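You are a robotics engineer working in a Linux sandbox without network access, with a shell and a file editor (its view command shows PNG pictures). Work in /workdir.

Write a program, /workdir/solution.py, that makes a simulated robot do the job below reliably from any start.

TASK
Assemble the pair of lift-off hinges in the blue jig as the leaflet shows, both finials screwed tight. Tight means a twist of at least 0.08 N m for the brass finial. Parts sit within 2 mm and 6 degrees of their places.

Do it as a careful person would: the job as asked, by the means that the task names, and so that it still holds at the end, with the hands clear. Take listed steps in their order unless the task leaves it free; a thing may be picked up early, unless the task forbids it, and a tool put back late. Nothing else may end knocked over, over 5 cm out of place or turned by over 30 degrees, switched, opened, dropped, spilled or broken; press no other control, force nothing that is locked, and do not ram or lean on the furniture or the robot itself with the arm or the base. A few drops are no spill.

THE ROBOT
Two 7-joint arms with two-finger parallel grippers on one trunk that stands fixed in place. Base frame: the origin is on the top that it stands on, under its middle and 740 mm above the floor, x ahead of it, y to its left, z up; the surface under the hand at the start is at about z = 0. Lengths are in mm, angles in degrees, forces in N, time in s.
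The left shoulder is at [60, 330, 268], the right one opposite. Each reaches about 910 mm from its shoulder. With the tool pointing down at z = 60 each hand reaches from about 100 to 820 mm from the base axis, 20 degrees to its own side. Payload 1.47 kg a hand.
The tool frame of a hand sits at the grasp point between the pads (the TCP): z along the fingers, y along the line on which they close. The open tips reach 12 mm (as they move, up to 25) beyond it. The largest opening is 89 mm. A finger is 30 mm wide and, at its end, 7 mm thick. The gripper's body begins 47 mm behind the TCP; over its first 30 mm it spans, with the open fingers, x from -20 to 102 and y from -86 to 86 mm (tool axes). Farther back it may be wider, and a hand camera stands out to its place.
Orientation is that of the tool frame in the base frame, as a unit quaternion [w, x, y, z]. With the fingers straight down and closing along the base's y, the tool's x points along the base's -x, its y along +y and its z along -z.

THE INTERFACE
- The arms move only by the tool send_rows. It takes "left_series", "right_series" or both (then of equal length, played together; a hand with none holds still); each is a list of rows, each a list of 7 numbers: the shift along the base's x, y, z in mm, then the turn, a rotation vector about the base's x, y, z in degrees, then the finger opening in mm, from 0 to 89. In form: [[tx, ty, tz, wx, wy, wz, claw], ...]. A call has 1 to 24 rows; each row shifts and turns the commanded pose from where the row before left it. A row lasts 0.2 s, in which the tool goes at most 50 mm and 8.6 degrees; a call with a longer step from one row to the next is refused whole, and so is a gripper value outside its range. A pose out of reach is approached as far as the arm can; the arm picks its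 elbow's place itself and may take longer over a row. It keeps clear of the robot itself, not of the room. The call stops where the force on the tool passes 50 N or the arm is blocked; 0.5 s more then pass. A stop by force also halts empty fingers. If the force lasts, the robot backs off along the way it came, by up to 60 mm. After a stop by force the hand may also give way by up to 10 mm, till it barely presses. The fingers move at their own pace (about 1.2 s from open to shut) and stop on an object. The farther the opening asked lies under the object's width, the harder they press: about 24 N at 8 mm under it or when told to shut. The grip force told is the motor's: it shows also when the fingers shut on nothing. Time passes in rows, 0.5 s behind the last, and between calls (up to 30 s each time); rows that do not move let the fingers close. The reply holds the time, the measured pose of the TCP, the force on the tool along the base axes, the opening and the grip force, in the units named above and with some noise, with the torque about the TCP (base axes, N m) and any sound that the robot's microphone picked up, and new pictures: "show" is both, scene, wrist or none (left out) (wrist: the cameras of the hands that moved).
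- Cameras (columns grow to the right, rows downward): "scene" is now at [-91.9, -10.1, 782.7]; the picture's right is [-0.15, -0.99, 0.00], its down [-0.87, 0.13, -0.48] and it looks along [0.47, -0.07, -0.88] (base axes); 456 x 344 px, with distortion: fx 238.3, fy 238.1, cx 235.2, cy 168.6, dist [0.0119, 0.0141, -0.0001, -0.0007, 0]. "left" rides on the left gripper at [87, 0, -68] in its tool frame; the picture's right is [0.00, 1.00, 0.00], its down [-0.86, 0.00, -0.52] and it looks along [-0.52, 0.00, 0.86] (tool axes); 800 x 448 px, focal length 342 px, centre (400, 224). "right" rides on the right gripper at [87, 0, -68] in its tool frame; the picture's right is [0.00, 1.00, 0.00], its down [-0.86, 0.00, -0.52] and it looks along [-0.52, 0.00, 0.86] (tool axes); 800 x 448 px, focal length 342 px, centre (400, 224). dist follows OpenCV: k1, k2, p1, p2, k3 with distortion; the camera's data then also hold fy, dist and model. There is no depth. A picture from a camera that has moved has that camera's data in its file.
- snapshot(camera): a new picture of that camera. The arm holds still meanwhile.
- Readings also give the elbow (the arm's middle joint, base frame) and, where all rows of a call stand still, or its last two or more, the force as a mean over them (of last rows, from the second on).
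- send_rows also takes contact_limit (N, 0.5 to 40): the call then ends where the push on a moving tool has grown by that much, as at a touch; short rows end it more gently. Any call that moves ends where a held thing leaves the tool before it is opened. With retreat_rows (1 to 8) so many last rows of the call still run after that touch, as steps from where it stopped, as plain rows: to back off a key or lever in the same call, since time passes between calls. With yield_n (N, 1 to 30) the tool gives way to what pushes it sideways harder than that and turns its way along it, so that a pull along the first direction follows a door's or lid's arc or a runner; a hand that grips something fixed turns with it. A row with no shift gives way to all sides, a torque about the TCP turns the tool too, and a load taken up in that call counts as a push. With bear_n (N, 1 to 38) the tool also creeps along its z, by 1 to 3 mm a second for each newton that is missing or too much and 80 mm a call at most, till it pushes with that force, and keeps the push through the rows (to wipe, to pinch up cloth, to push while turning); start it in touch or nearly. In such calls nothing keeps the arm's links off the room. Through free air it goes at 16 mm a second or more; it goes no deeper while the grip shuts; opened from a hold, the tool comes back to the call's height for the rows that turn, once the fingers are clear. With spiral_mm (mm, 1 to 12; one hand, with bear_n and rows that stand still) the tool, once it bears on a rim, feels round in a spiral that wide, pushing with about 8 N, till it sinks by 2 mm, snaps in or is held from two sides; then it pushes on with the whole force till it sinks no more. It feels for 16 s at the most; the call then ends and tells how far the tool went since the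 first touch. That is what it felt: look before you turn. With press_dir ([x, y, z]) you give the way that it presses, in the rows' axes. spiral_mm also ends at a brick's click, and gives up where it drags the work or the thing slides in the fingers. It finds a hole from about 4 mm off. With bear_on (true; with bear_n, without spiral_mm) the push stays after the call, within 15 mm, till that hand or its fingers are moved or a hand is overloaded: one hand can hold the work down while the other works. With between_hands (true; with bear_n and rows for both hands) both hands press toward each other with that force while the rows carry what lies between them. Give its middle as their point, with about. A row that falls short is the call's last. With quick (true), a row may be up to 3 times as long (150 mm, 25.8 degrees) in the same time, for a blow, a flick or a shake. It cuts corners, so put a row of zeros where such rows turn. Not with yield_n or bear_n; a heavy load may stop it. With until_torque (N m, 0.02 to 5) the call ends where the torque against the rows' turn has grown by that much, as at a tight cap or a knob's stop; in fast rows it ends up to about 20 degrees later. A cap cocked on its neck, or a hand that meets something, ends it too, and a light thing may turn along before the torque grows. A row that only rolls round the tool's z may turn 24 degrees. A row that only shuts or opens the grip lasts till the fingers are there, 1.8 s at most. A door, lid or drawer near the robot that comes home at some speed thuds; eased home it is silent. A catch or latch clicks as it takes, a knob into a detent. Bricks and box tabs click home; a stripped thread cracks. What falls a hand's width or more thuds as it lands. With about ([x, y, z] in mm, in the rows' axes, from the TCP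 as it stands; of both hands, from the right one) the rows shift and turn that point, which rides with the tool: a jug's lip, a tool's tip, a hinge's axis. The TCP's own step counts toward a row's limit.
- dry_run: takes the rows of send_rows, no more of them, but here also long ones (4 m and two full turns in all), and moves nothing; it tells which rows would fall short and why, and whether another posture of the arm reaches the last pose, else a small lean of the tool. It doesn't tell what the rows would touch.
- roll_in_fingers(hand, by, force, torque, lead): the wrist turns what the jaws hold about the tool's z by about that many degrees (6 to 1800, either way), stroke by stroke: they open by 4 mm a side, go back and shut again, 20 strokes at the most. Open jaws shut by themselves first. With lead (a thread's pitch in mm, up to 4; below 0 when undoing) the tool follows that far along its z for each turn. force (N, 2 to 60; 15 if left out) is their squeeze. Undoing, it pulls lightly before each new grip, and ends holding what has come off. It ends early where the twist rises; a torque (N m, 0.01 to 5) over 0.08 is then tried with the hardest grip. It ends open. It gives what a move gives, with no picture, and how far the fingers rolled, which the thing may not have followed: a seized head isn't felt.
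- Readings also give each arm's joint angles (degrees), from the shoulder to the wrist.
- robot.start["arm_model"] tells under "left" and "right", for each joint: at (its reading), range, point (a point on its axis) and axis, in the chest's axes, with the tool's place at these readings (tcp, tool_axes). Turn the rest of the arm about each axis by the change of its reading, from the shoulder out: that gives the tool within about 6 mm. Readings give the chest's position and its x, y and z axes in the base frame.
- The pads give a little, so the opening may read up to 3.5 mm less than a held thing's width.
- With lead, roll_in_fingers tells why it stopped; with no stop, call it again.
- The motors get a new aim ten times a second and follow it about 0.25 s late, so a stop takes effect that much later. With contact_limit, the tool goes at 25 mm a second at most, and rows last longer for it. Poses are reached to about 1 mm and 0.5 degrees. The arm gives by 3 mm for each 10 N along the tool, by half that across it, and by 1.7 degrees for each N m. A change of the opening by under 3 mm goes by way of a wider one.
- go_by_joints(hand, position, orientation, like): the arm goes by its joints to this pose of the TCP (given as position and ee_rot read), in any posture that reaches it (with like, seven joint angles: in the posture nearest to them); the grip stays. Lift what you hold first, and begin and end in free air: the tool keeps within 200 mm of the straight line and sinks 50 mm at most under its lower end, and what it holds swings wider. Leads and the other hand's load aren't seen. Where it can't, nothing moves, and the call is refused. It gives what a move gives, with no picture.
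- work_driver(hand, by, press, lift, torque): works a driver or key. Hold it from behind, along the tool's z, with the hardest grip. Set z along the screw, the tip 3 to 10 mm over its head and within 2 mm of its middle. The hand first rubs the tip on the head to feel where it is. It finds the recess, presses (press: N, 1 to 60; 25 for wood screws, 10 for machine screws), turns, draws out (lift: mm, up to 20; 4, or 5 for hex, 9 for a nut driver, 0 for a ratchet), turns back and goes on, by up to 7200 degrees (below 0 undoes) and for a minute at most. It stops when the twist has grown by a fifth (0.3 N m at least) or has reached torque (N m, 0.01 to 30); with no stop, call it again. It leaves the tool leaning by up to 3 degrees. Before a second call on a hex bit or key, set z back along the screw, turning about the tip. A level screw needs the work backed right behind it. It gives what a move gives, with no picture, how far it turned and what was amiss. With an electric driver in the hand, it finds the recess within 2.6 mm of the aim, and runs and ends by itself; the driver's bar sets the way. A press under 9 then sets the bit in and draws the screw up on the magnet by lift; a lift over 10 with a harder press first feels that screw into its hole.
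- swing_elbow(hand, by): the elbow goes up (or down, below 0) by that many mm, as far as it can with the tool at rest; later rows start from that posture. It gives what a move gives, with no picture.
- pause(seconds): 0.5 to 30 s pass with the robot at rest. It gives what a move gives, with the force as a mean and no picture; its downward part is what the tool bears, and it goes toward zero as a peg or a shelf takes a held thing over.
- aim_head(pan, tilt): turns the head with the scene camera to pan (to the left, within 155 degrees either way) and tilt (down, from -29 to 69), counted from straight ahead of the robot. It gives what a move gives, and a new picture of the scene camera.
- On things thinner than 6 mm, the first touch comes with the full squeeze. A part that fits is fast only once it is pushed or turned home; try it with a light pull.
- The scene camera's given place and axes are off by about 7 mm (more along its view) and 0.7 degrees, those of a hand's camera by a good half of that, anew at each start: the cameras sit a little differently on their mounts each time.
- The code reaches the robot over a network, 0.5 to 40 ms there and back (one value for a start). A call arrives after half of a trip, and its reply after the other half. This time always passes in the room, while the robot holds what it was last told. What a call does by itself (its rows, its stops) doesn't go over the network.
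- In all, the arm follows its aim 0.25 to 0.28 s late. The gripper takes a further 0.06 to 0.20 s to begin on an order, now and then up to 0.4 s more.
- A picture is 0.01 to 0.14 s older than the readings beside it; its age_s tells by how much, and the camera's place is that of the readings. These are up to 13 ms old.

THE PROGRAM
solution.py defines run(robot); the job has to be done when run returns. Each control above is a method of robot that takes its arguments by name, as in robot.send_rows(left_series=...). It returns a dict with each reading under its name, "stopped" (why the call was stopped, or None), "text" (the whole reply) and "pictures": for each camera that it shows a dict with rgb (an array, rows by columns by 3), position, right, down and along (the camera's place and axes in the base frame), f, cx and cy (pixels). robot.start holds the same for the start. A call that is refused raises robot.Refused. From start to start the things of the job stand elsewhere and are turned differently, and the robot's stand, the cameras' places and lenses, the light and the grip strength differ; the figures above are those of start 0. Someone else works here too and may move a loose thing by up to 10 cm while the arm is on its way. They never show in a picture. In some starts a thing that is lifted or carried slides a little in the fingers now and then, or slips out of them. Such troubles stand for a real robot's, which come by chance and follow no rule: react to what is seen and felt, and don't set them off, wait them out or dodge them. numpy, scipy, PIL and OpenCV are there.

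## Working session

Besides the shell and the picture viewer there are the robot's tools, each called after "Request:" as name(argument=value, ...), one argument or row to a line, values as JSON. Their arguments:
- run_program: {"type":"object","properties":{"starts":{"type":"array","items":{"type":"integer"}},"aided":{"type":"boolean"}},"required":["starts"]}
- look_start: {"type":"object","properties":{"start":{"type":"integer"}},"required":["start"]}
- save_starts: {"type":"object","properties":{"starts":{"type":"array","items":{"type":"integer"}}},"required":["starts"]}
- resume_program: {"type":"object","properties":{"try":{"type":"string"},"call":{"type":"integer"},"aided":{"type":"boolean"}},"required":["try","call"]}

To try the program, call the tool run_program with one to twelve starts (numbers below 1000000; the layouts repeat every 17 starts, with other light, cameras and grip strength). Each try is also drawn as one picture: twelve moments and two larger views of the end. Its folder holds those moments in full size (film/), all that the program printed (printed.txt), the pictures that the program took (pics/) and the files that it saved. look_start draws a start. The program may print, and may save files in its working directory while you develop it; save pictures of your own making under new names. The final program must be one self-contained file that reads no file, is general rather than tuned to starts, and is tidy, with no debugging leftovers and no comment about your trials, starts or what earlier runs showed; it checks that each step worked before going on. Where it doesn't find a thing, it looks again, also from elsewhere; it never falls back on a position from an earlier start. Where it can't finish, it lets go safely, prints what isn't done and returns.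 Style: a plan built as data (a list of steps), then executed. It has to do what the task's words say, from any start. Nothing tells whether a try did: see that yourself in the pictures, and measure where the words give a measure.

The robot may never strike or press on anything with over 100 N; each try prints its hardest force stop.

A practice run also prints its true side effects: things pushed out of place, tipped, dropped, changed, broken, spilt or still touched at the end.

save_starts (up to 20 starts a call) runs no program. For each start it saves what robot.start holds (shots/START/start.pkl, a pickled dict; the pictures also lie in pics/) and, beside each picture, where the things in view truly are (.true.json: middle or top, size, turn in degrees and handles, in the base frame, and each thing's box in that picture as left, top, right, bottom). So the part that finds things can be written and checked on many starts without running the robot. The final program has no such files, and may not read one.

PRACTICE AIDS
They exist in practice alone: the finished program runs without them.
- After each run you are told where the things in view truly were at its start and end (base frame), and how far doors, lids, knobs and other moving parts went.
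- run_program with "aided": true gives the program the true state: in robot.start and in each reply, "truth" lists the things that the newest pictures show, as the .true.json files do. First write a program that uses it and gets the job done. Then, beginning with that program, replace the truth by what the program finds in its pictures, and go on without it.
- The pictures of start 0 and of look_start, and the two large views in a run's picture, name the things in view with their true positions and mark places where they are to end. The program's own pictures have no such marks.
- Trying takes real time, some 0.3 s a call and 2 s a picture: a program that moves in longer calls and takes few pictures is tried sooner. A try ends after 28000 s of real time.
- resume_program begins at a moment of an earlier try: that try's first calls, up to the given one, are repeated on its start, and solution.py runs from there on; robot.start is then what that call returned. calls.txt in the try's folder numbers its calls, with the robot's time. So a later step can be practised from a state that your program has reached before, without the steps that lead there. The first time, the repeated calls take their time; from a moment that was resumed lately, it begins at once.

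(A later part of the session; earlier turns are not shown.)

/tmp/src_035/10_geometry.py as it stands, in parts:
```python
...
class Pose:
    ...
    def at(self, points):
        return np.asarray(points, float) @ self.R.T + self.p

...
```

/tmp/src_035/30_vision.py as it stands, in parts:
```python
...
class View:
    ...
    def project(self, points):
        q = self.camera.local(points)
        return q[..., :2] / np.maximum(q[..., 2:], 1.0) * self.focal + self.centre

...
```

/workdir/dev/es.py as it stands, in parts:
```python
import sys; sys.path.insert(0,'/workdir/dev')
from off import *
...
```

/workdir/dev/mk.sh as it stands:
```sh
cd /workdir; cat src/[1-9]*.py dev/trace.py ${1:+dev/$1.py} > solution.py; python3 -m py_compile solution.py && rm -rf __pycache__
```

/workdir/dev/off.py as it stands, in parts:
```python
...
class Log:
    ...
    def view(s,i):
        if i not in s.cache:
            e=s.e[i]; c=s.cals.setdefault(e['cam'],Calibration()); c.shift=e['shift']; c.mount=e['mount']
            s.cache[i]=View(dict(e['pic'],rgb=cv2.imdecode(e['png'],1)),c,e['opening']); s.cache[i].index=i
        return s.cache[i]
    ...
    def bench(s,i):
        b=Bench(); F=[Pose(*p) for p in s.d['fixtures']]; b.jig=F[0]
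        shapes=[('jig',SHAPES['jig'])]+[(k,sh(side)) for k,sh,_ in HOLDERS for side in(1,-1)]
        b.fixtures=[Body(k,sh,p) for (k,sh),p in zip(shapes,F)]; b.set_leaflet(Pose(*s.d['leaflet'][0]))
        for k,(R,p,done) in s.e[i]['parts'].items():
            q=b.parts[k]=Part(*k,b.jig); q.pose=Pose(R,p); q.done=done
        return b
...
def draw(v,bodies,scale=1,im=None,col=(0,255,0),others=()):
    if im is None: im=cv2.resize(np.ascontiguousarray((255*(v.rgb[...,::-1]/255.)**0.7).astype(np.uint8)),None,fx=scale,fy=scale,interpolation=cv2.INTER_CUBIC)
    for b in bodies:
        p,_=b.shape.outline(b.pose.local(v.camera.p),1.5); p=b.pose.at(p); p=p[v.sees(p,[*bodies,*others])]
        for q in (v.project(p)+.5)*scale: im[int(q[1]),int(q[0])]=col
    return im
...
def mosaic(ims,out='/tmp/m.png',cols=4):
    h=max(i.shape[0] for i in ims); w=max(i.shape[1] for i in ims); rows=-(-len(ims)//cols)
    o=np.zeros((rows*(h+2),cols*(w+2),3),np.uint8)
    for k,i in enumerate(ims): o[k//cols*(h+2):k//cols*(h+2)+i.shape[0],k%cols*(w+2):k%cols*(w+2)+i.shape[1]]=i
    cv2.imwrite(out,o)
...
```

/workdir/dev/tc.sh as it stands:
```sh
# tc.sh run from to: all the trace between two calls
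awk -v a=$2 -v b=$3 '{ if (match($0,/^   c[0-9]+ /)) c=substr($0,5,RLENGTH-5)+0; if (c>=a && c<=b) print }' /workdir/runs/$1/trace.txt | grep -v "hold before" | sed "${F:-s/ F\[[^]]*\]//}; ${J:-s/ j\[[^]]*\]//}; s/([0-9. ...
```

```bash
cd /workdir; sh dev/mk.sh; cp -r src /tmp/src_036; grep -n "TRIES =" solution.py; tail -5 solution.py
```

```text
1566:TRIES = 14                                      # for each step
def run(robot):
    try: _run(Spy(robot))
    except Exception: say(traceback.format_exc()); raise
    finally:
        builtins.print('calls',STATE['calls'],'pictures',len(LOG),'real',round(time.time()-_t0),'cpu',round(time.process_time())); savelog()
```

Request:
run_program(
  starts=[80,81,82,83,84,85,86,87,88,89,90,91],
)

```text
start 80: the program ran to its end; ended at 826 s after 458 calls; force stops 0; side effects: none; picture: runs/036_start80/film.png
truly, at the start (base frame, mm): frame leaf middle [300.0, 269.0, 58.0], turned 90.0 degrees; door leaf middle [177.0, 164.0, 5.0], turned -127.0 degrees; frame leaf middle [300.0, -209.0, 58.0], turned -90.0 degrees; door leaf middle [373.0, -298.0, 7.0], turned -146.0 degrees; brass finial middle [343.0, -6.0, 13.0], turned -83.0 degrees; leaflet middle [524.0, 87.0, 133.0], turned -83.0 degrees; black bridge plate middle [350.0, 620.0, 21.0], turned -90.0 degrees
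truly, at the end (base frame, mm): frame leaf middle [280.0, 117.0, 60.0], turned 90.0 degrees; brass bearing ring middle [280.0, 97.0, 60.0], turned -165.0 degrees; door leaf middle [280.0, 81.0, 60.0], turned -89.0 degrees; frame leaf middle [280.0, -57.0, 60.0], turned -90.0 degrees; brass bearing ring middle [280.0, -36.0, 60.0], turned 8.0 degrees; door leaf middle [280.0, -20.0, 60.0], turned 91.0 degrees; brass finial middle [280.0, 97.0, 118.0], turned -164.0 degrees; brass finial middle [281.0, -36.0, 118.0], turned 51.0 degrees; grooved roller middle [260.0, 560.0, 9.0], turned -90.0 degrees; black bridge plate middle [350.0, 620.0, 21.0], turned -90.0 degrees; grooved roller middle [192.0, 595.0, 9.0], turned -90.0 degrees; grooved roller middle [260.0, 630.0, 9.0], turned -90.0 degrees; grooved roller middle [192.0, 665.0, 9.0], turned -90.0 degrees; grooved roller middle [260.0, 700.0, 9.0], turned -90.0 degrees; guide pillar middle [135.0, -670.0, 54.0], turned -90.0 degrees; hole punch middle [85.0, -670.0, 29.0], turned -90.0 degrees
[c360] screw: the right finial is not where it was
calls 458 pictures 95 real 809 cpu 62

start 81: the program ran to its end; ended at 773 s after 444 calls; force stops 0; side effects: none; picture: runs/036_start81/film.png
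truly, at the start (base frame, mm): frame leaf middle [350.0, 219.0, 58.0], turned 90.0 degrees; door leaf middle [179.0, 159.0, 5.0], turned -168.0 degrees; frame leaf middle [350.0, -259.0, 58.0], turned -90.0 degrees; door leaf middle [284.0, -172.0, 10.0], turned -111.0 degrees; brass finial middle [417.0, 135.0, 13.0], turned -82.0 degrees; brass finial middle [414.0, -256.0, 13.0], turned -50.0 degrees; leaflet middle [577.0, 55.0, 133.0], turned -96.0 degrees; grooved roller middle [310.0, 510.0, 9.0], turned -90.0 degrees; black bridge plate middle [400.0, 570.0, 21.0], turned -90.0 degrees
truly, at the end (base frame, mm): frame leaf middle [330.0, 67.0, 60.0], turned 90.0 degrees; brass bearing ring middle [330.0, 46.0, 60.0], turned 173.0 degrees; door leaf middle [330.0, 30.0, 60.0], turned -89.0 degrees; frame leaf middle [330.0, -107.0, 60.0], turned -90.0 degrees; brass bearing ring middle [330.0, -87.0, 60.0], turned -69.0 degrees; door leaf middle [330.0, -71.0, 60.0], turned 91.0 degrees; brass finial middle [330.0, 46.0, 118.0], turned 70.0 degrees; brass finial middle [330.0, -87.0, 118.0], turned -154.0 degrees; grooved roller middle [310.0, 510.0, 9.0], turned -90.0 degrees; grooved roller middle [242.0, 545.0, 9.0], turned -90.0 degrees; grooved roller middle [310.0, 580.0, 9.0], turned -90.0 degrees; black bridge plate middle [400.0, 570.0, 21.0], turned -90.0 degrees; grooved roller middle [242.0, 615.0, 9.0], turned -90.0 degrees; guide pillar middle [185.0, -720.0, 54.0], turned -90.0 degrees; grooved roller middle [310.0, 650.0, 9.0], turned -90.0 degrees; hole punch middle [135.0, -720.0, 29.0], turned -90.0 degrees
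[c178] seat: the right pin has slid in the right hand
calls 444 pictures 93 real 942 cpu 102

start 82: the program ran to its end; ended at 1041 s after 623 calls; force stops 0; side effects: none; picture: runs/036_start82/film.png
truly, at the start (base frame, mm): frame leaf middle [300.0, 169.0, 58.0], turned 90.0 degrees; steel pivot pin middle [195.0, 125.0, 46.0], turned -90.0 degrees; door leaf middle [360.0, 171.0, 5.0], turned 6.0 degrees; frame leaf middle [300.0, -309.0, 58.0], turned -90.0 degrees; steel pivot pin middle [195.0, -265.0, 46.0], turned -90.0 degrees; door leaf middle [354.0, -468.0, 9.0], turned -131.0 degrees; brass finial middle [247.0, -91.0, 23.0], turned 115.0 degrees; brass finial middle [209.0, -44.0, 13.0], turned 45.0 degrees; leaflet middle [481.0, -165.0, 133.0], turned -94.0 degrees
truly, at the end (base frame, mm): frame leaf middle [280.0, 17.0, 60.0], turned 91.0 degrees; brass bearing ring middle [280.0, -4.0, 60.0], turned 158.0 degrees; door leaf middle [280.0, -20.0, 60.0], turned -89.0 degrees; frame leaf middle [280.0, -157.0, 60.0], turned -90.0 degrees; steel pivot pin middle [280.0, -137.0, 60.0], turned -32.0 degrees; brass bearing ring middle [280.0, -137.0, 60.0], turned 31.0 degrees; door leaf middle [280.0, -121.0, 60.0], turned 91.0 degrees; brass finial middle [280.0, -137.0, 118.0], turned -108.0 degrees; brass finial middle [280.0, -4.0, 118.0], turned -149.0 degrees; grooved roller middle [260.0, 460.0, 9.0], turned -90.0 degrees; black bridge plate middle [350.0, 520.0, 21.0], turned -90.0 degrees; grooved roller middle [260.0, 530.0, 9.0], turned -90.0 degrees; grooved roller middle [260.0, 600.0, 9.0], turned -90.0 degrees; guide pillar middle [135.0, -770.0, 54.0], turned -90.0 degrees; hole punch middle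 [85.0, -770.0, 29.0], turned -90.0 degrees; guide pillar middle [135.0, -830.0, 54.0], turned -90.0 degrees
[c195] seat: the right ring has slipped out of the right hand
[c294] seat: the fingers did not shut on the right ring as they should
[c346] seat: no arm finds a way there
[c367] seat: no arm finds a way there
calls 623 pictures 133 real 1033 cpu 137

start 83: the program ran to its end; ended at 934 s after 595 calls; force stops 0; side effects: none; picture: runs/036_start83/film.png
truly, at the start (base frame, mm): frame leaf middle [350.0, 269.0, 58.0], turned 90.0 degrees; steel pivot pin middle [245.0, 225.0, 46.0], turned -90.0 degrees; door leaf middle [453.0, 381.0, 5.0], turned -110.0 degrees; frame leaf middle [350.0, -209.0, 58.0], turned -90.0 degrees; door leaf middle [215.0, -323.0, 5.0], turned -52.0 degrees; brass finial middle [440.0, 131.0, 13.0], turned -67.0 degrees; leaflet middle [595.0, 1.0, 133.0], turned -92.0 degrees
truly, at the end (base frame, mm): frame leaf middle [330.0, 117.0, 60.0], turned 90.0 degrees; brass bearing ring middle [330.0, 96.0, 60.0], turned -162.0 degrees; door leaf middle [330.0, 80.0, 60.0], turned -89.0 degrees; frame leaf middle [330.0, -57.0, 60.0], turned -90.0 degrees; brass bearing ring middle [330.0, -36.0, 60.0], turned 28.0 degrees; door leaf middle [330.0, -20.0, 60.0], turned 91.0 degrees; brass finial middle [330.0, 96.0, 118.0], turned 84.0 degrees; brass finial middle [330.0, -36.0, 118.0], turned -124.0 degrees; grooved roller middle [310.0, 560.0, 9.0], turned -90.0 degrees; grooved roller middle [242.0, 595.0, 9.0], turned -90.0 degrees; grooved roller middle [310.0, 630.0, 9.0], turned -90.0 degrees; black bridge plate middle [400.0, 620.0, 21.0], turned -90.0 degrees; grooved roller middle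 [242.0, 665.0, 9.0], turned -90.0 degrees; guide pillar middle [185.0, -670.0, 54.0], turned -90.0 degrees; grooved roller middle [310.0, 700.0, 9.0], turned -90.0 degrees; hole punch middle [135.0, -670.0, 29.0], turned -90.0 degrees
[c275] seat: no arm finds a way there
[c296] seat: no arm finds a way there
calls 595 pictures 118 real 1018 cpu 125

start 84: the program ran to its end; ended at 841 s after 512 calls; force stops 0; side effects: none; picture: runs/036_start84/film.png
truly, at the start (base frame, mm): frame leaf middle [350.0, 219.0, 58.0], turned 90.0 degrees; door leaf middle [438.0, 327.0, 5.0], turned 118.0 degrees; frame leaf middle [350.0, -259.0, 58.0], turned -90.0 degrees; door leaf middle [366.0, -411.0, 9.0], turned 111.0 degrees; brass finial middle [387.0, -284.0, 13.0], turned 10.0 degrees; leaflet middle [568.0, -120.0, 133.0], turned -91.0 degrees; grooved roller middle [310.0, 510.0, 9.0], turned -90.0 degrees; black bridge plate middle [400.0, 570.0, 21.0], turned -90.0 degrees; grooved roller middle [242.0, 545.0, 9.0], turned -90.0 degrees
truly, at the end (base frame, mm): frame leaf middle [330.0, 67.0, 60.0], turned 90.0 degrees; brass bearing ring middle [330.0, 46.0, 60.0], turned -131.0 degrees; door leaf middle [330.0, 31.0, 60.0], turned -89.0 degrees; frame leaf middle [330.0, -107.0, 60.0], turned -90.0 degrees; brass bearing ring middle [330.0, -87.0, 60.0], turned 6.0 degrees; door leaf middle [330.0, -70.0, 60.0], turned 91.0 degrees; brass finial middle [329.0, 47.0, 118.0], turned -73.0 degrees; brass finial middle [330.0, -86.0, 118.0], turned -79.0 degrees; grooved roller middle [310.0, 510.0, 9.0], turned -90.0 degrees; grooved roller middle [242.0, 545.0, 9.0], turned -90.0 degrees; grooved roller middle [310.0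, 580.0, 9.0], turned -90.0 degrees; black bridge plate middle [400.0, 570.0, 21.0], turned -90.0 degrees; grooved roller middle [242.0, 615.0, 9.0], turned -90.0 degrees; guide pillar middle [185.0, -720.0, 54.0], turned -90.0 degrees; grooved roller middle [310.0, 650.0, 9.0], turned -90.0 degrees; hole punch middle [135.0, -720.0, 29.0], turned -90.0 degrees
calls 512 pictures 101 real 880 cpu 65

start 85: the program ran to its end; ended at 858 s after 476 calls; force stops 0; side effects: none; picture: runs/036_start85/film.png
truly, at the start (base frame, mm): frame leaf middle [350.0, 169.0, 58.0], turned 90.0 degrees; steel pivot pin middle [245.0, 125.0, 46.0], turned -90.0 degrees; door leaf middle [271.0, 269.0, 7.0], turned 69.0 degrees; frame leaf middle [350.0, -309.0, 58.0], turned -90.0 degrees; steel pivot pin middle [245.0, -265.0, 46.0], turned -90.0 degrees; door leaf middle [373.0, -471.0, 5.0], turned -67.0 degrees; brass finial middle [408.0, 295.0, 13.0], turned -129.0 degrees; brass finial middle [446.0, -269.0, 13.0], turned 63.0 degrees; leaflet middle [590.0, -154.0, 133.0], turned -95.0 degrees; grooved roller middle [310.0, 460.0, 9.0], turned -90.0 degrees; black bridge plate middle [400.0, 520.0, 21.0], turned -90.0 degrees
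truly, at the end (base frame, mm): frame leaf middle [330.0, 17.0, 60.0], turned 90.0 degrees; brass bearing ring middle [330.0, -4.0, 60.0], turned -129.0 degrees; door leaf middle [330.0, -19.0, 60.0], turned -89.0 degrees; frame leaf middle [330.0, -157.0, 60.0], turned -90.0 degrees; brass bearing ring middle [330.0, -136.0, 60.0], turned -73.0 degrees; door leaf middle [330.0, -120.0, 60.0], turned 91.0 degrees; brass finial middle [330.0, -3.0, 118.0], turned -21.0 degrees; brass finial middle [331.0, -136.0, 118.0], turned -129.0 degrees; grooved roller middle [310.0, 460.0, 9.0], turned -90.0 degrees; grooved roller middle [242.0, 495.0, 9.0], turned -90.0 degrees; grooved roller middle [310.0, 530.0, 9.0], turned -90.0 degrees; black bridge plate middle [400.0, 520.0, 21.0], turned -90.0 degrees; grooved roller middle [242.0, 565.0, 9.0], turned -90.0 degrees; grooved roller middle [310.0, 600.0, 9.0], turned -90.0 degrees; guide pillar middle [185.0, -770.0, 54.0], turned -90.0 degrees; hole punch middle [135.0, -770.0, 29.0], turned -90.0 degrees
[c192] seat: the right ring has slid in the right hand
[c353] screw: the right finial has slipped out of the right hand
calls 476 pictures 100 real 901 cpu 107

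start 86: the program ran to its end; ended at 1064 s after 580 calls; force stops 0; side effects: none; picture: runs/036_start86/film.png
truly, at the start (base frame, mm): frame leaf middle [300.0, 219.0, 58.0], turned 90.0 degrees; steel pivot pin middle [195.0, 175.0, 46.0], turned -90.0 degrees; door leaf middle [368.0, 160.0, 5.0], turned 28.0 degrees; frame leaf middle [300.0, -259.0, 58.0], turned -90.0 degrees; steel pivot pin middle [195.0, -215.0, 46.0], turned -90.0 degrees; door leaf middle [364.0, -393.0, 8.0], turned 58.0 degrees; brass finial middle [259.0, 332.0, 8.0], turned -92.0 degrees; brass finial middle [385.0, -366.0, 13.0], turned -16.0 degrees; leaflet middle [545.0, -12.0, 133.0], turned -85.0 degrees; black bridge plate middle [350.0, 570.0, 21.0], turned -90.0 degrees; grooved roller middle [260.0, 510.0, 9.0], turned -90.0 degrees; grooved roller middle [260.0, 580.0, 9.0], turned -90.0 degrees
truly, at the end (base frame, mm): frame leaf middle [280.0, 67.0, 60.0], turned 90.0 degrees; brass bearing ring middle [280.0, 46.0, 60.0], turned 17.0 degrees; door leaf middle [280.0, 30.0, 60.0], turned -89.0 degrees; frame leaf middle [280.0, -107.0, 60.0], turned -90.0 degrees; brass bearing ring middle [280.0, -87.0, 60.0], turned -72.0 degrees; door leaf middle [280.0, -71.0, 60.0], turned 90.0 degrees; brass finial middle [280.0, 46.0, 118.0], turned 46.0 degrees; brass finial middle [280.0, -87.0, 118.0], turned -145.0 degrees; grooved roller middle [260.0, 510.0, 9.0], turned -90.0 degrees; black bridge plate middle [350.0, 570.0, 21.0], turned -90.0 degrees; grooved roller middle [260.0, 580.0, 9.0], turned -90.0 degrees; grooved roller middle [192.0, 615.0, 9.0], turned -90.0 degrees; grooved roller middle [260.0, 650.0, 9.0], turned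 -90.0 degrees; guide pillar middle [135.0, -720.0, 54.0], turned -90.0 degrees; hole punch middle [85.0, -720.0, 29.0], turned -90.0 degrees; guide pillar middle [135.0, -780.0, 54.0], turned -90.0 degrees
[c92] make_room: the right finial has slipped out of the right hand
calls 580 pictures 113 real 1233 cpu 209

start 87: the program ran to its end; ended at 1059 s after 586 calls; force stops 0; side effects: none; picture: runs/036_start87/film.png
truly, at the start (base frame, mm): frame leaf middle [350.0, 169.0, 58.0], turned 90.0 degrees; steel pivot pin middle [245.0, 125.0, 46.0], turned -90.0 degrees; door leaf middle [118.0, 60.0, 5.0], turned -179.0 degrees; frame leaf middle [350.0, -309.0, 58.0], turned -90.0 degrees; steel pivot pin middle [245.0, -265.0, 46.0], turned -90.0 degrees; door leaf middle [224.0, -432.0, 5.0], turned -68.0 degrees; brass finial middle [350.0, 316.0, 8.0], turned 179.0 degrees; brass finial middle [322.0, -76.0, 21.0], turned 141.0 degrees; leaflet middle [580.0, -103.0, 133.0], turned -97.0 degrees; grooved roller middle [310.0, 460.0, 9.0], turned -90.0 degrees; black bridge plate middle [400.0, 520.0, 21.0], turned -90.0 degrees
truly, at the end (base frame, mm): frame leaf middle [330.0, 17.0, 60.0], turned 90.0 degrees; brass bearing ring middle [330.0, -3.0, 60.0], turned 135.0 degrees; door leaf middle [330.0, -20.0, 60.0], turned -90.0 degrees; frame leaf middle [330.0, -157.0, 60.0], turned -89.0 degrees; door leaf middle [330.0, -121.0, 60.0], turned 91.0 degrees; brass finial middle [330.0, -4.0, 118.0], turned 11.0 degrees; brass finial middle [330.0, -137.0, 118.0], turned -41.0 degrees; grooved roller middle [310.0, 460.0, 9.0], turned -90.0 degrees; grooved roller middle [242.0, 495.0, 9.0], turned -90.0 degrees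; grooved roller middle [310.0, 530.0, 9.0], turned -90.0 degrees; black bridge plate middle [400.0, 520.0, 21.0], turned -90.0 degrees; grooved roller middle [242.0, 565.0, 9.0], turned -90.0 degrees; grooved roller middle [310.0, 600.0, 9.0], turned -90.0 degrees; guide pillar middle [185.0, -770.0, 54.0], turned -90.0 degrees; hole punch middle [135.0, -770.0, 29.0], turned -90.0 degrees; guide pillar middle [185.0, -830.0, 54.0], turned -90.0 degrees
calls 586 pictures 112 real 1248 cpu 207

start 88: the program ran to its end; ended at 736 s after 414 calls; force stops 0; side effects: none; picture: runs/036_start88/film.png
truly, at the start (base frame, mm): frame leaf middle [300.0, 169.0, 58.0], turned 90.0 degrees; door leaf middle [305.0, 72.0, 18.0], turned 102.0 degrees; frame leaf middle [300.0, -309.0, 58.0], turned -90.0 degrees; door leaf middle [356.0, -178.0, 8.0], turned -120.0 degrees; brass finial middle [358.0, -55.0, 13.0], turned -140.0 degrees; brass finial middle [381.0, -281.0, 13.0], turned 69.0 degrees; leaflet middle [536.0, -124.0, 133.0], turned -86.0 degrees
truly, at the end (base frame, mm): frame leaf middle [280.0, 17.0, 60.0], turned 90.0 degrees; brass bearing ring middle [280.0, -4.0, 60.0], turned -156.0 degrees; door leaf middle [280.0, -20.0, 60.0], turned -89.0 degrees; frame leaf middle [280.0, -156.0, 60.0], turned -90.0 degrees; steel pivot pin middle [280.0, -136.0, 60.0], turned -27.0 degrees; brass bearing ring middle [280.0, -136.0, 60.0], turned -6.0 degrees; door leaf middle [280.0, -120.0, 60.0], turned 91.0 degrees; brass finial middle [280.0, -4.0, 118.0], turned 70.0 degrees; grooved roller middle [260.0, 460.0, 9.0], turned -90.0 degrees; black bridge plate middle [350.0, 520.0, 21.0], turned -90.0 degrees;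 grooved roller middle [260.0, 530.0, 9.0], turned -90.0 degrees; grooved roller middle [260.0, 600.0, 9.0], turned -90.0 degrees; guide pillar middle [135.0, -770.0, 54.0], turned -90.0 degrees; hole punch middle [85.0, -770.0, 29.0], turned -90.0 degrees; guide pillar middle [135.0, -830.0, 54.0], turned -90.0 degrees
calls 414 pictures 87 real 928 cpu 101

start 89: the program ran to its end; ended at 771 s after 495 calls; force stops 0; side effects: none; picture: runs/036_start89/film.png
truly, at the start (base frame, mm): frame leaf middle [350.0, 319.0, 58.0], turned 90.0 degrees; steel pivot pin middle [245.0, 275.0, 46.0], turned -90.0 degrees; door leaf middle [186.0, 260.0, 5.0], turned 30.0 degrees; frame leaf middle [350.0, -159.0, 58.0], turned -90.0 degrees; door leaf middle [425.0, 4.0, 5.0], turned 168.0 degrees; brass finial middle [439.0, -239.0, 13.0], turned 81.0 degrees; leaflet middle [579.0, 33.0, 133.0], turned -91.0 degrees
truly, at the end (base frame, mm): frame leaf middle [330.0, 167.0, 60.0], turned 90.0 degrees; brass bearing ring middle [330.0, 146.0, 60.0], turned 120.0 degrees; door leaf middle [330.0, 130.0, 60.0], turned -89.0 degrees; frame leaf middle [330.0, -7.0, 60.0], turned -90.0 degrees; brass bearing ring middle [330.0, 14.0, 60.0], turned -45.0 degrees; door leaf middle [330.0, 30.0, 60.0], turned 90.0 degrees; brass finial middle [330.0, 146.0, 118.0], turned 116.0 degrees; brass finial middle [330.0, 14.0, 118.0], turned -8.0 degrees; grooved roller middle [310.0, 610.0, 9.0], turned -90.0 degrees; grooved roller middle [242.0, 645.0, 9.0], turned -90.0 degrees; grooved roller middle [310.0, 680.0, 9.0], turned -90.0 degrees; black bridge plate middle [400.0, 670.0, 21.0], turned -90.0 degrees; guide pillar middle [185.0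, -620.0, 54.0], turned -90.0 degrees; grooved roller middle [242.0, 715.0, 9.0], turned -90.0 degrees; grooved roller middle [310.0, 750.0, 9.0], turned -90.0 degrees; hole punch middle [135.0, -620.0, 29.0], turned -90.0 degrees
[c342] seat: no arm finds a way there
calls 495 pictures 92 real 977 cpu 102

start 90: the program ran to its end; ended at 817 s after 489 calls; force stops 0; side effects: none; picture: runs/036_start90/film.png
truly, at the start (base frame, mm): frame leaf middle [350.0, 169.0, 58.0], turned 90.0 degrees; door leaf middle [215.0, 285.0, 5.0], turned -58.0 degrees; frame leaf middle [350.0, -309.0, 58.0], turned -90.0 degrees; door leaf middle [177.0, -425.0, 5.0], turned 137.0 degrees; brass finial middle [401.0, -329.0, 13.0], turned 118.0 degrees; leaflet middle [527.0, -65.0, 133.0], turned -99.0 degrees
truly, at the end (base frame, mm): frame leaf middle [330.0, 17.0, 60.0], turned 90.0 degrees; brass bearing ring middle [330.0, -4.0, 60.0], turned -173.0 degrees; door leaf middle [330.0, -20.0, 60.0], turned -90.0 degrees; frame leaf middle [330.0, -157.0, 60.0], turned -90.0 degrees; steel pivot pin middle [330.0, -136.0, 60.0], turned -91.0 degrees; brass bearing ring middle [330.0, -136.0, 60.0], turned -60.0 degrees; door leaf middle [330.0, -120.0, 60.0], turned 89.0 degrees; brass finial middle [330.0, -4.0, 118.0], turned -104.0 degrees; grooved roller middle [310.0, 460.0, 9.0], turned -90.0 degrees; grooved roller middle [242.0, 495.0, 9.0], turned -90.0 degrees; grooved roller middle [310.0, 530.0, 9.0], turned -90.0 degrees; black bridge plate middle [400.0, 520.0, 21.0], turned -90.0 degrees; grooved roller middle [242.0, 565.0, 9.0], turned -90.0 degrees; grooved roller middle [310.0, 600.0, 9.0], turned -90.0 degrees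; guide pillar middle [185.0, -770.0, 54.0], turned -90.0 degrees; hole punch middle [135.0, -770.0, 29.0], turned -90.0 degrees
[c292] seat: no arm finds a way there
calls 489 pictures 98 real 933 cpu 117

start 91: the program ran to its end; ended at 754 s after 434 calls; force stops 0; side effects: none; picture: runs/036_start91/film.png
truly, at the start (base frame, mm): frame leaf middle [350.0, 119.0, 58.0], turned 90.0 degrees; door leaf middle [304.0, 231.0, 9.0], turned -18.0 degrees; frame leaf middle [350.0, -359.0, 58.0], turned -90.0 degrees; door leaf middle [421.0, -478.0, 9.0], turned 79.0 degrees; brass finial middle [405.0, -107.0, 13.0], turned -105.0 degrees; leaflet middle [571.0, -81.0, 133.0], turned -96.0 degrees
truly, at the end (base frame, mm): frame leaf middle [330.0, -33.0, 60.0], turned 90.0 degrees; brass bearing ring middle [330.0, -54.0, 60.0], turned -165.0 degrees; door leaf middle [330.0, -70.0, 60.0], turned -89.0 degrees; frame leaf middle [330.0, -207.0, 60.0], turned -90.0 degrees; steel pivot pin middle [330.0, -186.0, 60.0], turned -58.0 degrees; brass bearing ring middle [330.0, -186.0, 60.0], turned -36.0 degrees; door leaf middle [330.0, -170.0, 60.0], turned 91.0 degrees; brass finial middle [330.0, -54.0, 118.0], turned 107.0 degrees; grooved roller middle [310.0, 410.0, 9.0], turned -90.0 degrees; grooved roller middle [242.0, 445.0, 9.0], turned -90.0 degrees; grooved roller middle [310.0, 480.0, 9.0], turned -90.0 degrees; black bridge plate middle [400.0, 470.0, 21.0], turned -90.0 degrees; grooved roller middle [242.0, 515.0, 9.0], turned -90.0 degrees; grooved roller middle [310.0, 550.0, 9.0], turned -90.0 degrees; guide pillar middle [185.0, -820.0, 54.0], turned -90.0 degrees; hole punch middle [135.0, -820.0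, 29.0], turned -90.0 degrees
calls 434 pictures 93 real 953 cpu 113
```

```bash
cd /workdir; for s in 80 81 82 83 84 85 86 87 88 89 90 91; do echo "$s $(grep -h 'roll ' runs/036_start$s/trace.txt | grep -c 'rose to the torque') $(grep -h '  final ' runs/036_start$s/trace.txt | tail -8 | sed 's/.*off \[//; s/\].*sup/ s/' | awk '{a=($1>a)?$1:a; h=($2<0?-$2:$2); b=(h>b)?h:b; c=($3>c)?$3:c; s=(s==""||$5<s)?$5:s} END {print "aside",a,"height",b,"angle",c,"minsup",s}') nudges $(grep -c nudge runs/036_start$s/trace.txt)"; done; ls runs/036_start88/film | head -20
```

```text
80 2 aside 0.9 height 0.6 angle 1.4 minsup 0.76 nudges 0
81 2 aside 1.1 height 0.8 angle 1.2 minsup 0.68 nudges 0
82 2 aside 1. height 0.6 angle 1.3 minsup 0.68 nudges 0
83 2 aside 1.1 height 0.8 angle 0.9 minsup 0.68 nudges 2
84 2 aside 1.2 height 0.9 angle 1.6 minsup 0.62 nudges 1
85 2 aside 0.9 height 0.7 angle 1.2 minsup 0.71 nudges 0
86 2 aside 0.8 height 0.7 angle 1.6 minsup 0.65 nudges 1
87 2 aside 0.9 height 0.3 angle 1. minsup 0.78 nudges 1
88 2 aside 0.8 height 0.9 angle 0.9 minsup 0.68 nudges 0
89 2 aside 0.4 height 0.5 angle 0.6 minsup 0.80 nudges 1
90 2 aside 1.2 height 1.4 angle 0.8 minsup 0.72 nudges 1
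91 2 aside 0.7 height 0.6 angle 0.8 minsup 0.77 nudges 0
00_0s.png
01_19s.png
02_74s.png
03_99s.png
04_130s.png
05_164s.png
06_216s.png
07_274s.png
08_345s.png
09_434s.png
10_593s.png
11_736s.png
```

View /workdir/runs/036_start88/film.png

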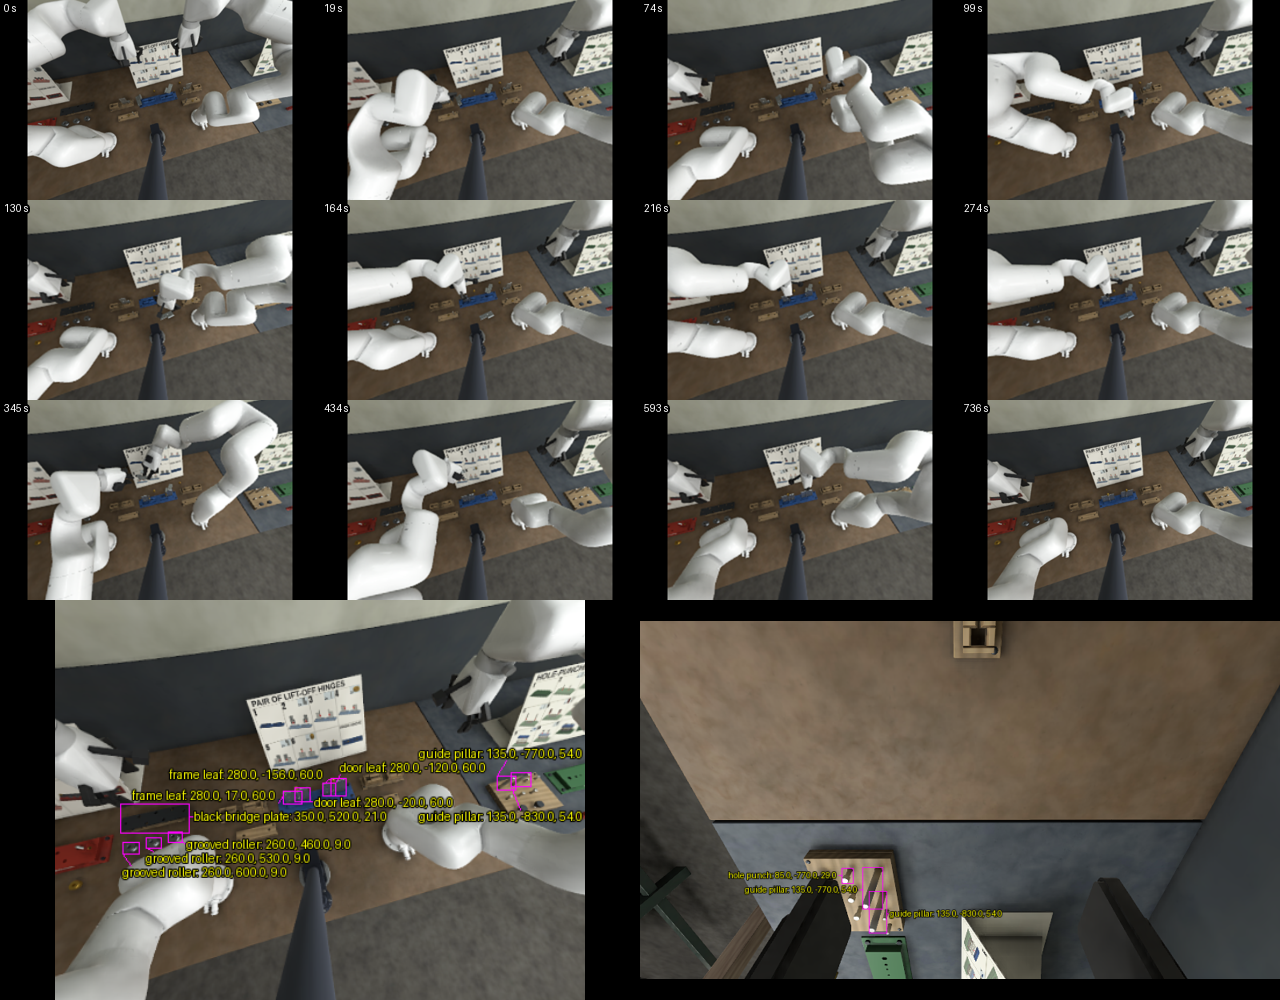

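```bash
cd /workdir; cat > dev/endv.py <<'E'
import sys; sys.path.insert(0,'/workdir/dev')
from off import *
ims=[]
for run in sys.argv[1:]:
    L=Log(run); n=len(L.e); b=L.bench(n-1)
    for i in (n-3,n-1):
        v=L.view(i); im=draw(v,[],1); c=v.project(b.jig.at((0,-30,70)))
        im=cv2.getRectSubPix(im,(440,320),(float(np.clip(c[0],220,580)),float(np.clip(c[1],160,288)))); cv2.putText(im,run[-7:],(4,16),0,.5,(0,255,255)); ims.append(im)
mosaic(ims,cols=2 if len(ims)<5 else 3 if len(ims)<7 else 4)
E
python3 dev/endv.py 036_start88 036_start90 036_start91
```

```text
(no output)
```

View /tmp/m.png

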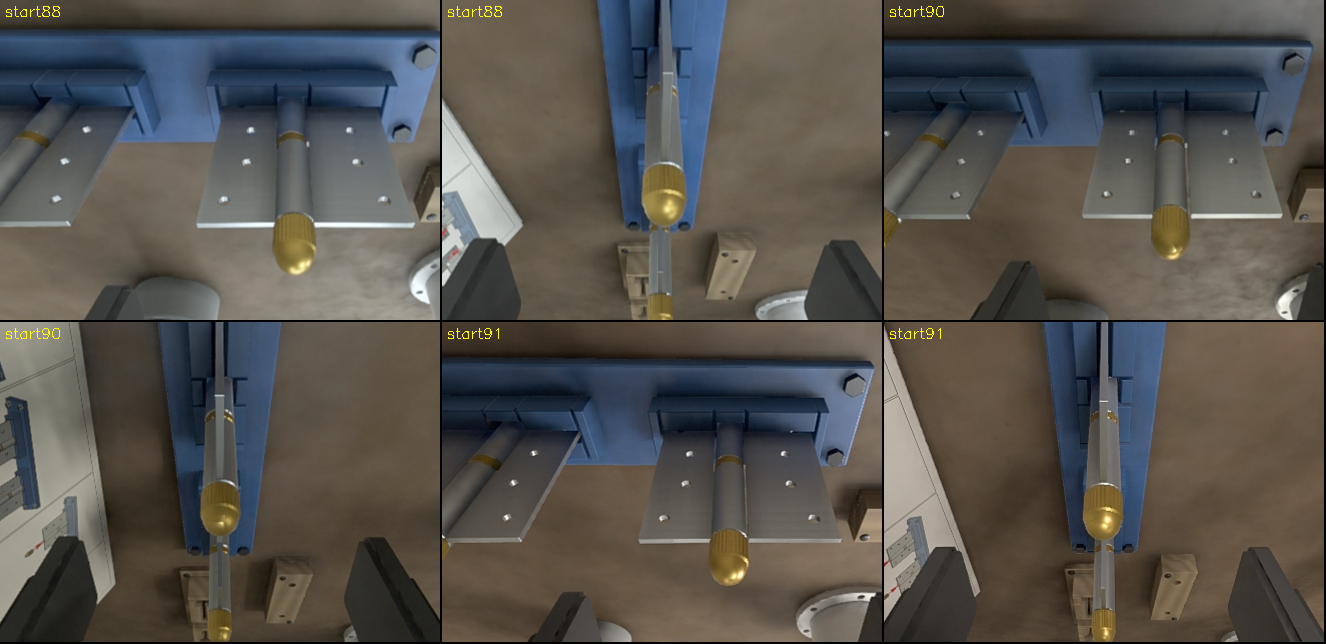

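```bash
cd /workdir; J='s/xx//' W=200 sh dev/tc.sh 036_start89 318 348 | grep -v "judge\|spot" | head -50; echo; J='s/xx//' W=200 sh dev/tc.sh 036_start83 255 298 | grep -v "judge\|spot"| head -50
```

```text
c343 l n4 p[410.4 -16.5 152. ] y78 l1 e[-2.5 2.7 -1.2] w31.2 j[-73, -23, 112, 117, 25, 57, -75] 
c345 l n17 p[277. 509.5 319.6] y90 l0 e[-3. -0.1 -0.4] w31.2 j[-38, -39, -1, 136, -1, 83, -129] 
- hand_over

c255 view 54
hinge aside [-0.2 -0.1 0. ] [0.89, 0.79, 0.84] 
drift door leaf 54 52 0.24
hold after [26.2 0.3 97.1] r[ -0.5 180. 0.1] [54] sup 0.82 mid [328.3 79.1 125.8] tilt 0.3 
hinge aside [-0.2 -0.1 0. ] [0.89, 0.8, 0.84] 
c256 r n3 p[328.3 65.6 159. ] y90 l0 e[-1.4 -0.7 -0.1] w2.8 j[3, 11, 54, 121, -10, 53, -27] 7 
c257 r n3 p[330.8 65.8 148.2] y90 l0 e[ 1.1 -0.5 -0.9] w2.8 j[4, 12, 54, 122, -12, 52, -26] 7 
c258 r n1 p[330.3 69.2 145. ] y90 l0 e[ 0.6 -0.1 -0.1] w2.8 j[5, 13, 53, 121, -13, 52, -25] 7 
c259 view 55
drift door leaf 55 54 0.03
c260 r n6 p[329.8 69.5 135. ] y90 l0 e[0.1 0.2 0.9] w2.8 j[6, 14, 52, 122, -15, 50, -24] 10 
c261 r n10 p[330.3 69.8 107.1] y90 l0 e[0.4 0.4 0.5] w2.8 j[8, 18, 50, 123, -19, 46, -20] 10 
short 0.0 off [0.4 0.4 0. ] 
c262 r n1 p[330.2 69.8 107.1] y90 l0 e[0.3 0.4 0.5] w16.8 j[8, 18, 50, 123, -19, 46, -20] 
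c263 r n5 p[329.6 70.4 174.6] y90 l0 e[-0.3 1. 3. ] w16.8 j[4, 9, 54, 119, -9, 55, -27] 
c264 view 56
hinge aside [-0.4 0.3 0. ] [0.85, 0, 0] 
=== seat ['right door leaf'] #0 c264 real 429
- take
c265 r n1 p[329.5 70.2 174.1] y90 l0 e[-0.4 0.8 2.5] w88.3 j[4, 9, 54, 120, -9, 55, -27] 
c267 r n15 p[ 281.4 -399.5 321.2] y90 l0 e[1.4 0.9 1.2] w88.3 j[-9, -50, -5, 141, -4, 89, -103] 
dry: row 13: the arm would meet the robot's body; short by 11.0 mm and 0.0 degrees; another posture of the arm reac
dry: row 12: joint 2, 7 at its end; short by 11.0 mm and 16.0 degrees; another posture of the arm reaches the last 
dry: row 14: the arm would meet the robot's body; short by 7.0 mm and 0.0 degrees; another posture of the arm reach
dry: row 12: joint 1, 7 at its end; short by 1.0 mm and 24.0 degrees; another posture of the arm reaches the last p
dry: row 13: the arm would meet the robot's body; short by 10.0 mm and 0.0 degrees; another posture of the arm reac
dry: row 12: joint 2, 7 at its end; short by 11.0 mm and 16.0 degrees; another posture of the arm reaches the last 
dry: row 14: the arm would meet the robot's body; short by 11.0 mm and 0.0 degrees; another posture of the arm reac
dry: row 12: joint 1, 7 at its end; short by 1.0 mm and 24.0 degrees; another posture of the arm reaches the last p
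!! seat: no arm finds a way there
=== seat ['right door leaf'] #1 c275 real 438
- find right door leaf
c276 r n1 p[ 281.4 -399.5 321.2] y90 l0 e[1.4 0.9 1.2] w88.3 j[-9, -50, -5, 141, -4, 89, -103] 
c278 r n16 p[ 219.4 -322.6 98.5] y180 l15 e[-1. 0.5 -1.5] w88.3 j[-26, -49, 33, 172, 24, 70, -18] 
c279 view 57
c281 r n13 p[ 218.7 -318. 99.2] y120 l15 e[ 0.7 0.9 -0.8] w88.3 j[-4, -56, 29, 177, 13, 66, -56] 
c282 view 58
c284 r n22 p[ 217.7 -330.2 100.1] y240 l15 e[-0.3 -2.9 0.1] w88.3 j[-43, -59, 34, 176, 38, 77, 18] 
c285 view 59
recognise True door leaf mid [ 215.3 -323.2 5.3] tilt 89.8 az -142 
- take
c286 r n2 p[ 217.9 -328.4 144.6] y240 l15 e[-0.1 -1.1 1. ] w88.3 j[-44, -65, 28, 171, 32, 87, 20] 
c288 r n22 p[ 280.2 -401.1 320.1] y90 l0 e[ 0.2 -0.7 0.1] w88.3 j[-8, -50, -7, 141, -5, 89, -102] 
dry: row 13: the arm would meet the robot's body; short by 7.0 mm and 0.0 degrees; another posture of the arm reach
dry: row 12: joint 2, 7 at its end; short by 12.0 mm and 16.0 degrees; another posture of the arm reaches the last 
dry: row 14: the arm would meet the robot's body; short by 4.0 mm and 0.0 degrees; another posture of the arm reach
dry: row 12: joint 1, 7 at its end; short by 1.0 mm and 24.0 degrees; another posture of the arm reaches the last p
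dry: row 13: the arm would meet the robot's body; short by 10.0 mm and 0.0 degrees; another posture of the arm reac
dry: row 12: joint 2, 7 at its end; short by 12.0 mm and 16.0 degrees; another posture of the arm reaches the last 
dry: row 14: the arm would meet the robot's body; short by 6.0 mm and 0.0 degrees; another posture of the arm reach
```

```bash
cd /workdir; for s in 82 83 89 90; do echo "== $s"; grep -B14 -A1 "no arm finds" runs/036_start$s/trace.txt | grep -v "judge\|spot" | sed 's/ F\[[^]]*\]//; s/  */ /g' | cut -c1-125 | head -16; done; echo; J='s/xx//' W=160 sh dev/tc.sh 036_start83 296 330 | grep -v "judge\|spot"| head -40
```

```text
== 82
 recognise True finial mid [208.9 -43.7 12.8] tilt 0.0 az -65 (2.2s)
 recognise True finial mid [247. -90.8 23.4] tilt 0.1 az 6 (2.5s)
- take
 dry: row 11: the arm would meet the robot's body; short by 10.0 mm and 3.0 degrees; no clear posture reaches the la
 dry: row 14: the arm would meet the robot's body; short by 47.0 mm and 0.0 degrees; no clear posture reaches the la
 dry: row 8: the arm would meet the robot's body; short by 0.0 mm and 6.0 degrees; no clear posture reaches the last
 c341 r t479.5 n1 p[ 261. -325.1 191. ] y255 l20 e[-0.1 0.9 1. ] w89.0 j[-26, -79, 43, 167, 25, 78, 60] 
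 c344 r t485.5 n25 p[ 280. -501. 322.1] y90 l0 e[ 0. -0.8 2.1] w89.0 j[6, -47, -28, 134, -20, 89, -104] 
 dry: row 20: the arm would meet the robot's body; short by 6.0 mm and 0.0 degrees; no clear posture reaches the las
 dry: row 10: joint 2, 7 at its end; short by 9.0 mm and 7.0 degrees; no clear posture reaches the last pose from he
!! seat: no arm finds a way there
=== seat ['right ring'] #3 c346 real 600
--
 c360 r t508.6 n21 p[ 107.9 -418.1 77. ] y255 l22 e[-0.1 -0.2 2.2] w33.3 j[-62, -50, -7, 180, -2, 72, 10] 
 approach right use 0 cost 0.6 open 33 stroke None room 8.0 (0.7s)
 c361 view 80
== 83
 hinge aside [-0.4 0.3 0. ] [0.85, 0.0, 0.0] (0.1s)
=== seat ['right door leaf'] #0 c264 real 429
- take
 c265 r t354.5 n1 p[329.5 70.2 174.1] y90 l0 e[-0.4 0.8 2.5] w88.3 j[4, 9, 54, 120, -9, 55, -27] 
 c267 r t358.0 n15 p[ 281.4 -399.5 321.2] y90 l0 e[1.4 0.9 1.2] w88.3 j[-9, -50, -5, 141, -4, 89, -103] 
 dry: row 13: the arm would meet the robot's body; short by 11.0 mm and 0.0 degrees; another posture of the arm reac
 dry: row 12: joint 2, 7 at its end; short by 11.0 mm and 16.0 degrees; another posture of the arm reaches the last 
 dry: row 14: the arm would meet the robot's body; short by 7.0 mm and 0.0 degrees; another posture of the arm reach
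 dry: row 12: joint 1, 7 at its end; short by 1.0 mm and 24.0 degrees; another posture of the arm reaches the last p
 dry: row 13: the arm would meet the robot's body; short by 10.0 mm and 0.0 degrees; another posture of the arm reac
 dry: row 12: joint 2, 7 at its end; short by 11.0 mm and 16.0 degrees; another posture of the arm reaches the last 
 dry: row 14: the arm would meet the robot's body; short by 11.0 mm and 0.0 degrees; another posture of the arm reac
 dry: row 12: joint 1, 7 at its end; short by 1.0 mm and 24.0 degrees; another posture of the arm reaches the last p
!! seat: no arm finds a way there
=== seat ['right door leaf'] #1 c275 real 438
--
== 89
 dry: row 13: the arm would meet the other arm; short by 22.0 mm and 5.0 degrees; no clear posture reaches the last 
 dry: row 18: the arm would meet the other arm; short by 35.0 mm and 7.0 degrees; no clear posture reaches the last 
 dry: row 21: the arm would meet the other arm; short by 16.0 mm and 0.0 degrees; no clear posture reaches the last 
 dry: row 21: the arm would meet the other arm; short by 24.0 mm and 0.0 degrees; no clear posture reaches the last 
 dry: row 18: the arm would meet the other arm; short by 7.0 mm and 6.0 degrees; no clear posture reaches the last p
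 dry: row 17: the arm would meet the other arm; short by 21.0 mm and 0.0 degrees; no clear posture reaches the last 
 dry: row 19: the arm would meet the other arm; short by 38.0 mm and 9.0 degrees; no clear posture reaches the last 
 dry: row 12: the arm would meet the other arm; short by 22.0 mm and 0.0 degrees; no clear posture reaches the last 
 dry: row 19: the arm would meet the other arm; short by 16.0 mm and 6.0 degrees; no clear posture reaches the last 
 dry: row 13: joint 2, 4 at its end; short by 22.0 mm and 6.0 degrees; no clear posture reaches the last pose from h
 dry: row 12: joint 2, 4 at its end; short by 5.0 mm and 3.0 degrees; no clear posture reaches the last pose from he
 dry: row 20: the arm would meet the other arm; short by 20.0 mm and 0.0 degrees; no clear posture reaches the last 
 dry: row 12: the arm would meet the other arm; short by 25.0 mm and 0.0 degrees; no clear posture reaches the last 
 dry: row 20: the arm would meet the other arm; short by 23.0 mm and 0.0 degrees; no clear posture reaches the last 
!! seat: no arm finds a way there
=== seat ['right door leaf'] #1 c342 real 669
== 90
 dry: row 15: the arm would meet the robot's body; short by 35.0 mm and 9.0 degrees; no clear posture reaches the la
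 dry: row 16: joint 2, 7 at its end; short by 9.0 mm and 6.0 degrees; no clear posture reaches the last pose from he
 dry: row 16: the arm would meet the robot's body; short by 34.0 mm and 9.0 degrees; no clear posture reaches the la
 dry: row 11: joint 2, 7 at its end; short by 33.0 mm and 6.0 degrees; no clear posture reaches the last pose from h
 dry: row 16: the arm would meet the robot's body; short by 34.0 mm and 9.0 degrees; no clear posture reaches the la
 dry: row 11: joint 2, 7 at its end; short by 32.0 mm and 6.0 degrees; no clear posture reaches the last pose from h
 dry: row 16: the arm would meet the robot's body; short by 33.0 mm and 8.0 degrees; no clear posture reaches the la
 dry: row 11: joint 2, 7 at its end; short by 39.0 mm and 7.0 degrees; no clear posture reaches the last pose from h
 dry: row 16: the arm would meet the robot's body; short by 33.0 mm and 8.0 degrees; no clear posture reaches the la
 dry: row 11: joint 2, 7 at its end; short by 39.0 mm and 7.0 degrees; no clear posture reaches the last pose from h
 dry: row 16: the arm would meet the robot's body; short by 33.0 mm and 8.0 degrees; no clear posture reaches the la
 dry: row 10: joint 2, 7 at its end; short by 5.0 mm and 3.0 degrees; no clear posture reaches the last pose from he
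 dry: row 16: the arm would meet the robot's body; short by 33.0 mm and 8.0 degrees; no clear posture reaches the la
 dry: row 10: joint 2, 7 at its end; short by 5.0 mm and 3.0 degrees; no clear posture reaches the last pose from he
!! seat: no arm finds a way there
=== seat ['right door leaf'] #1 c292 real 431

c297 l n1 p[282.6 459. 319. ] y90 l0 e[ 2.6 -0.6 -1. ] w88.8 j[28, -59, -33, 137, -28, 96, -84] 
c299 l n5 p[291.9 392.9 280.1] y90 l25 e[ 1.6 -2. 0.1] w88.5 j[32, -63, -46, 143, -15, 88, -84] 
c300 view 60
c302 l n9 p[337.6 175.7 176.2] y50 l12 e[ 2. -2.3 1.2] w88.5 j[68, -33, -44, 149, -12, 59, -94] 
c303 view 61
c305 l n14 p[289.6 272.5 171.2] y135 l10 e[ 1. -0.9 1.2] w88.6 j[27, -60, -19, 171, -13, 60, -23] 
c306 view 62
c308 l n9 p[289.2 229.6 281.6] y180 l15 e[ 2.2 -0.1 1.6] w88.6 j[20, -61, 7, 156, -1, 71, 25] 
c309 view 63
c311 l n8 p[261.8 76.4 260.5] y215 l15 e[-1.2 -1.2 0.5] w88.3 j[10, -41, 41, 139, 12, 71, 76] 
c312 view 64
c314 l n9 p[301.7 285.1 192.2] y255 l20 e[ 3.3 -0.3 2.2] w88.6 j[-7, -50, 32, 160, 5, 66, 88] 
c315 view 65
c318 l n25 p[281.2 460.1 322.1] y90 l0 e[1.2 0.5 2.1] w88.3 j[31, -61, -34, 136, -30, 99, -82] 
c319 r n1 p[ 280.2 -401. 320.1] y90 l0 e[ 0.2 -0.6 0.1] w88.3 j[-8, -50, -7, 141, -5, 89, -102] 
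c321 r n5 p[ 290.5 -336.4 282.2] y90 l25 e[ 0.5 -0.8 2.2] w88.3 j[-4, -48, -16, 147, 13, 85, -106] 
c322 view 66
c324 r n9 p[ 332.9 -118.1 176. ] y50 l12 e[-2.6 0.6 1. ] w88.3 j[21, -20, 10, 145, 18, 57, -110] 
c325 view 67
c327 r n14 p[ 286.5 -216.4 169.4] y135 l10 e[ 0.2 -2.3 -0.6] w88.3 j[3, -56, 22, 169, 26, 58, -41] 
c328 view 68
c330 r n9 p[ 243.5 -171.4 280. ] y180 l15 e[ 0.2 -1.1 0. ] w88.3 j[-4, -76, 33, 153, 29, 84, 10] 
```

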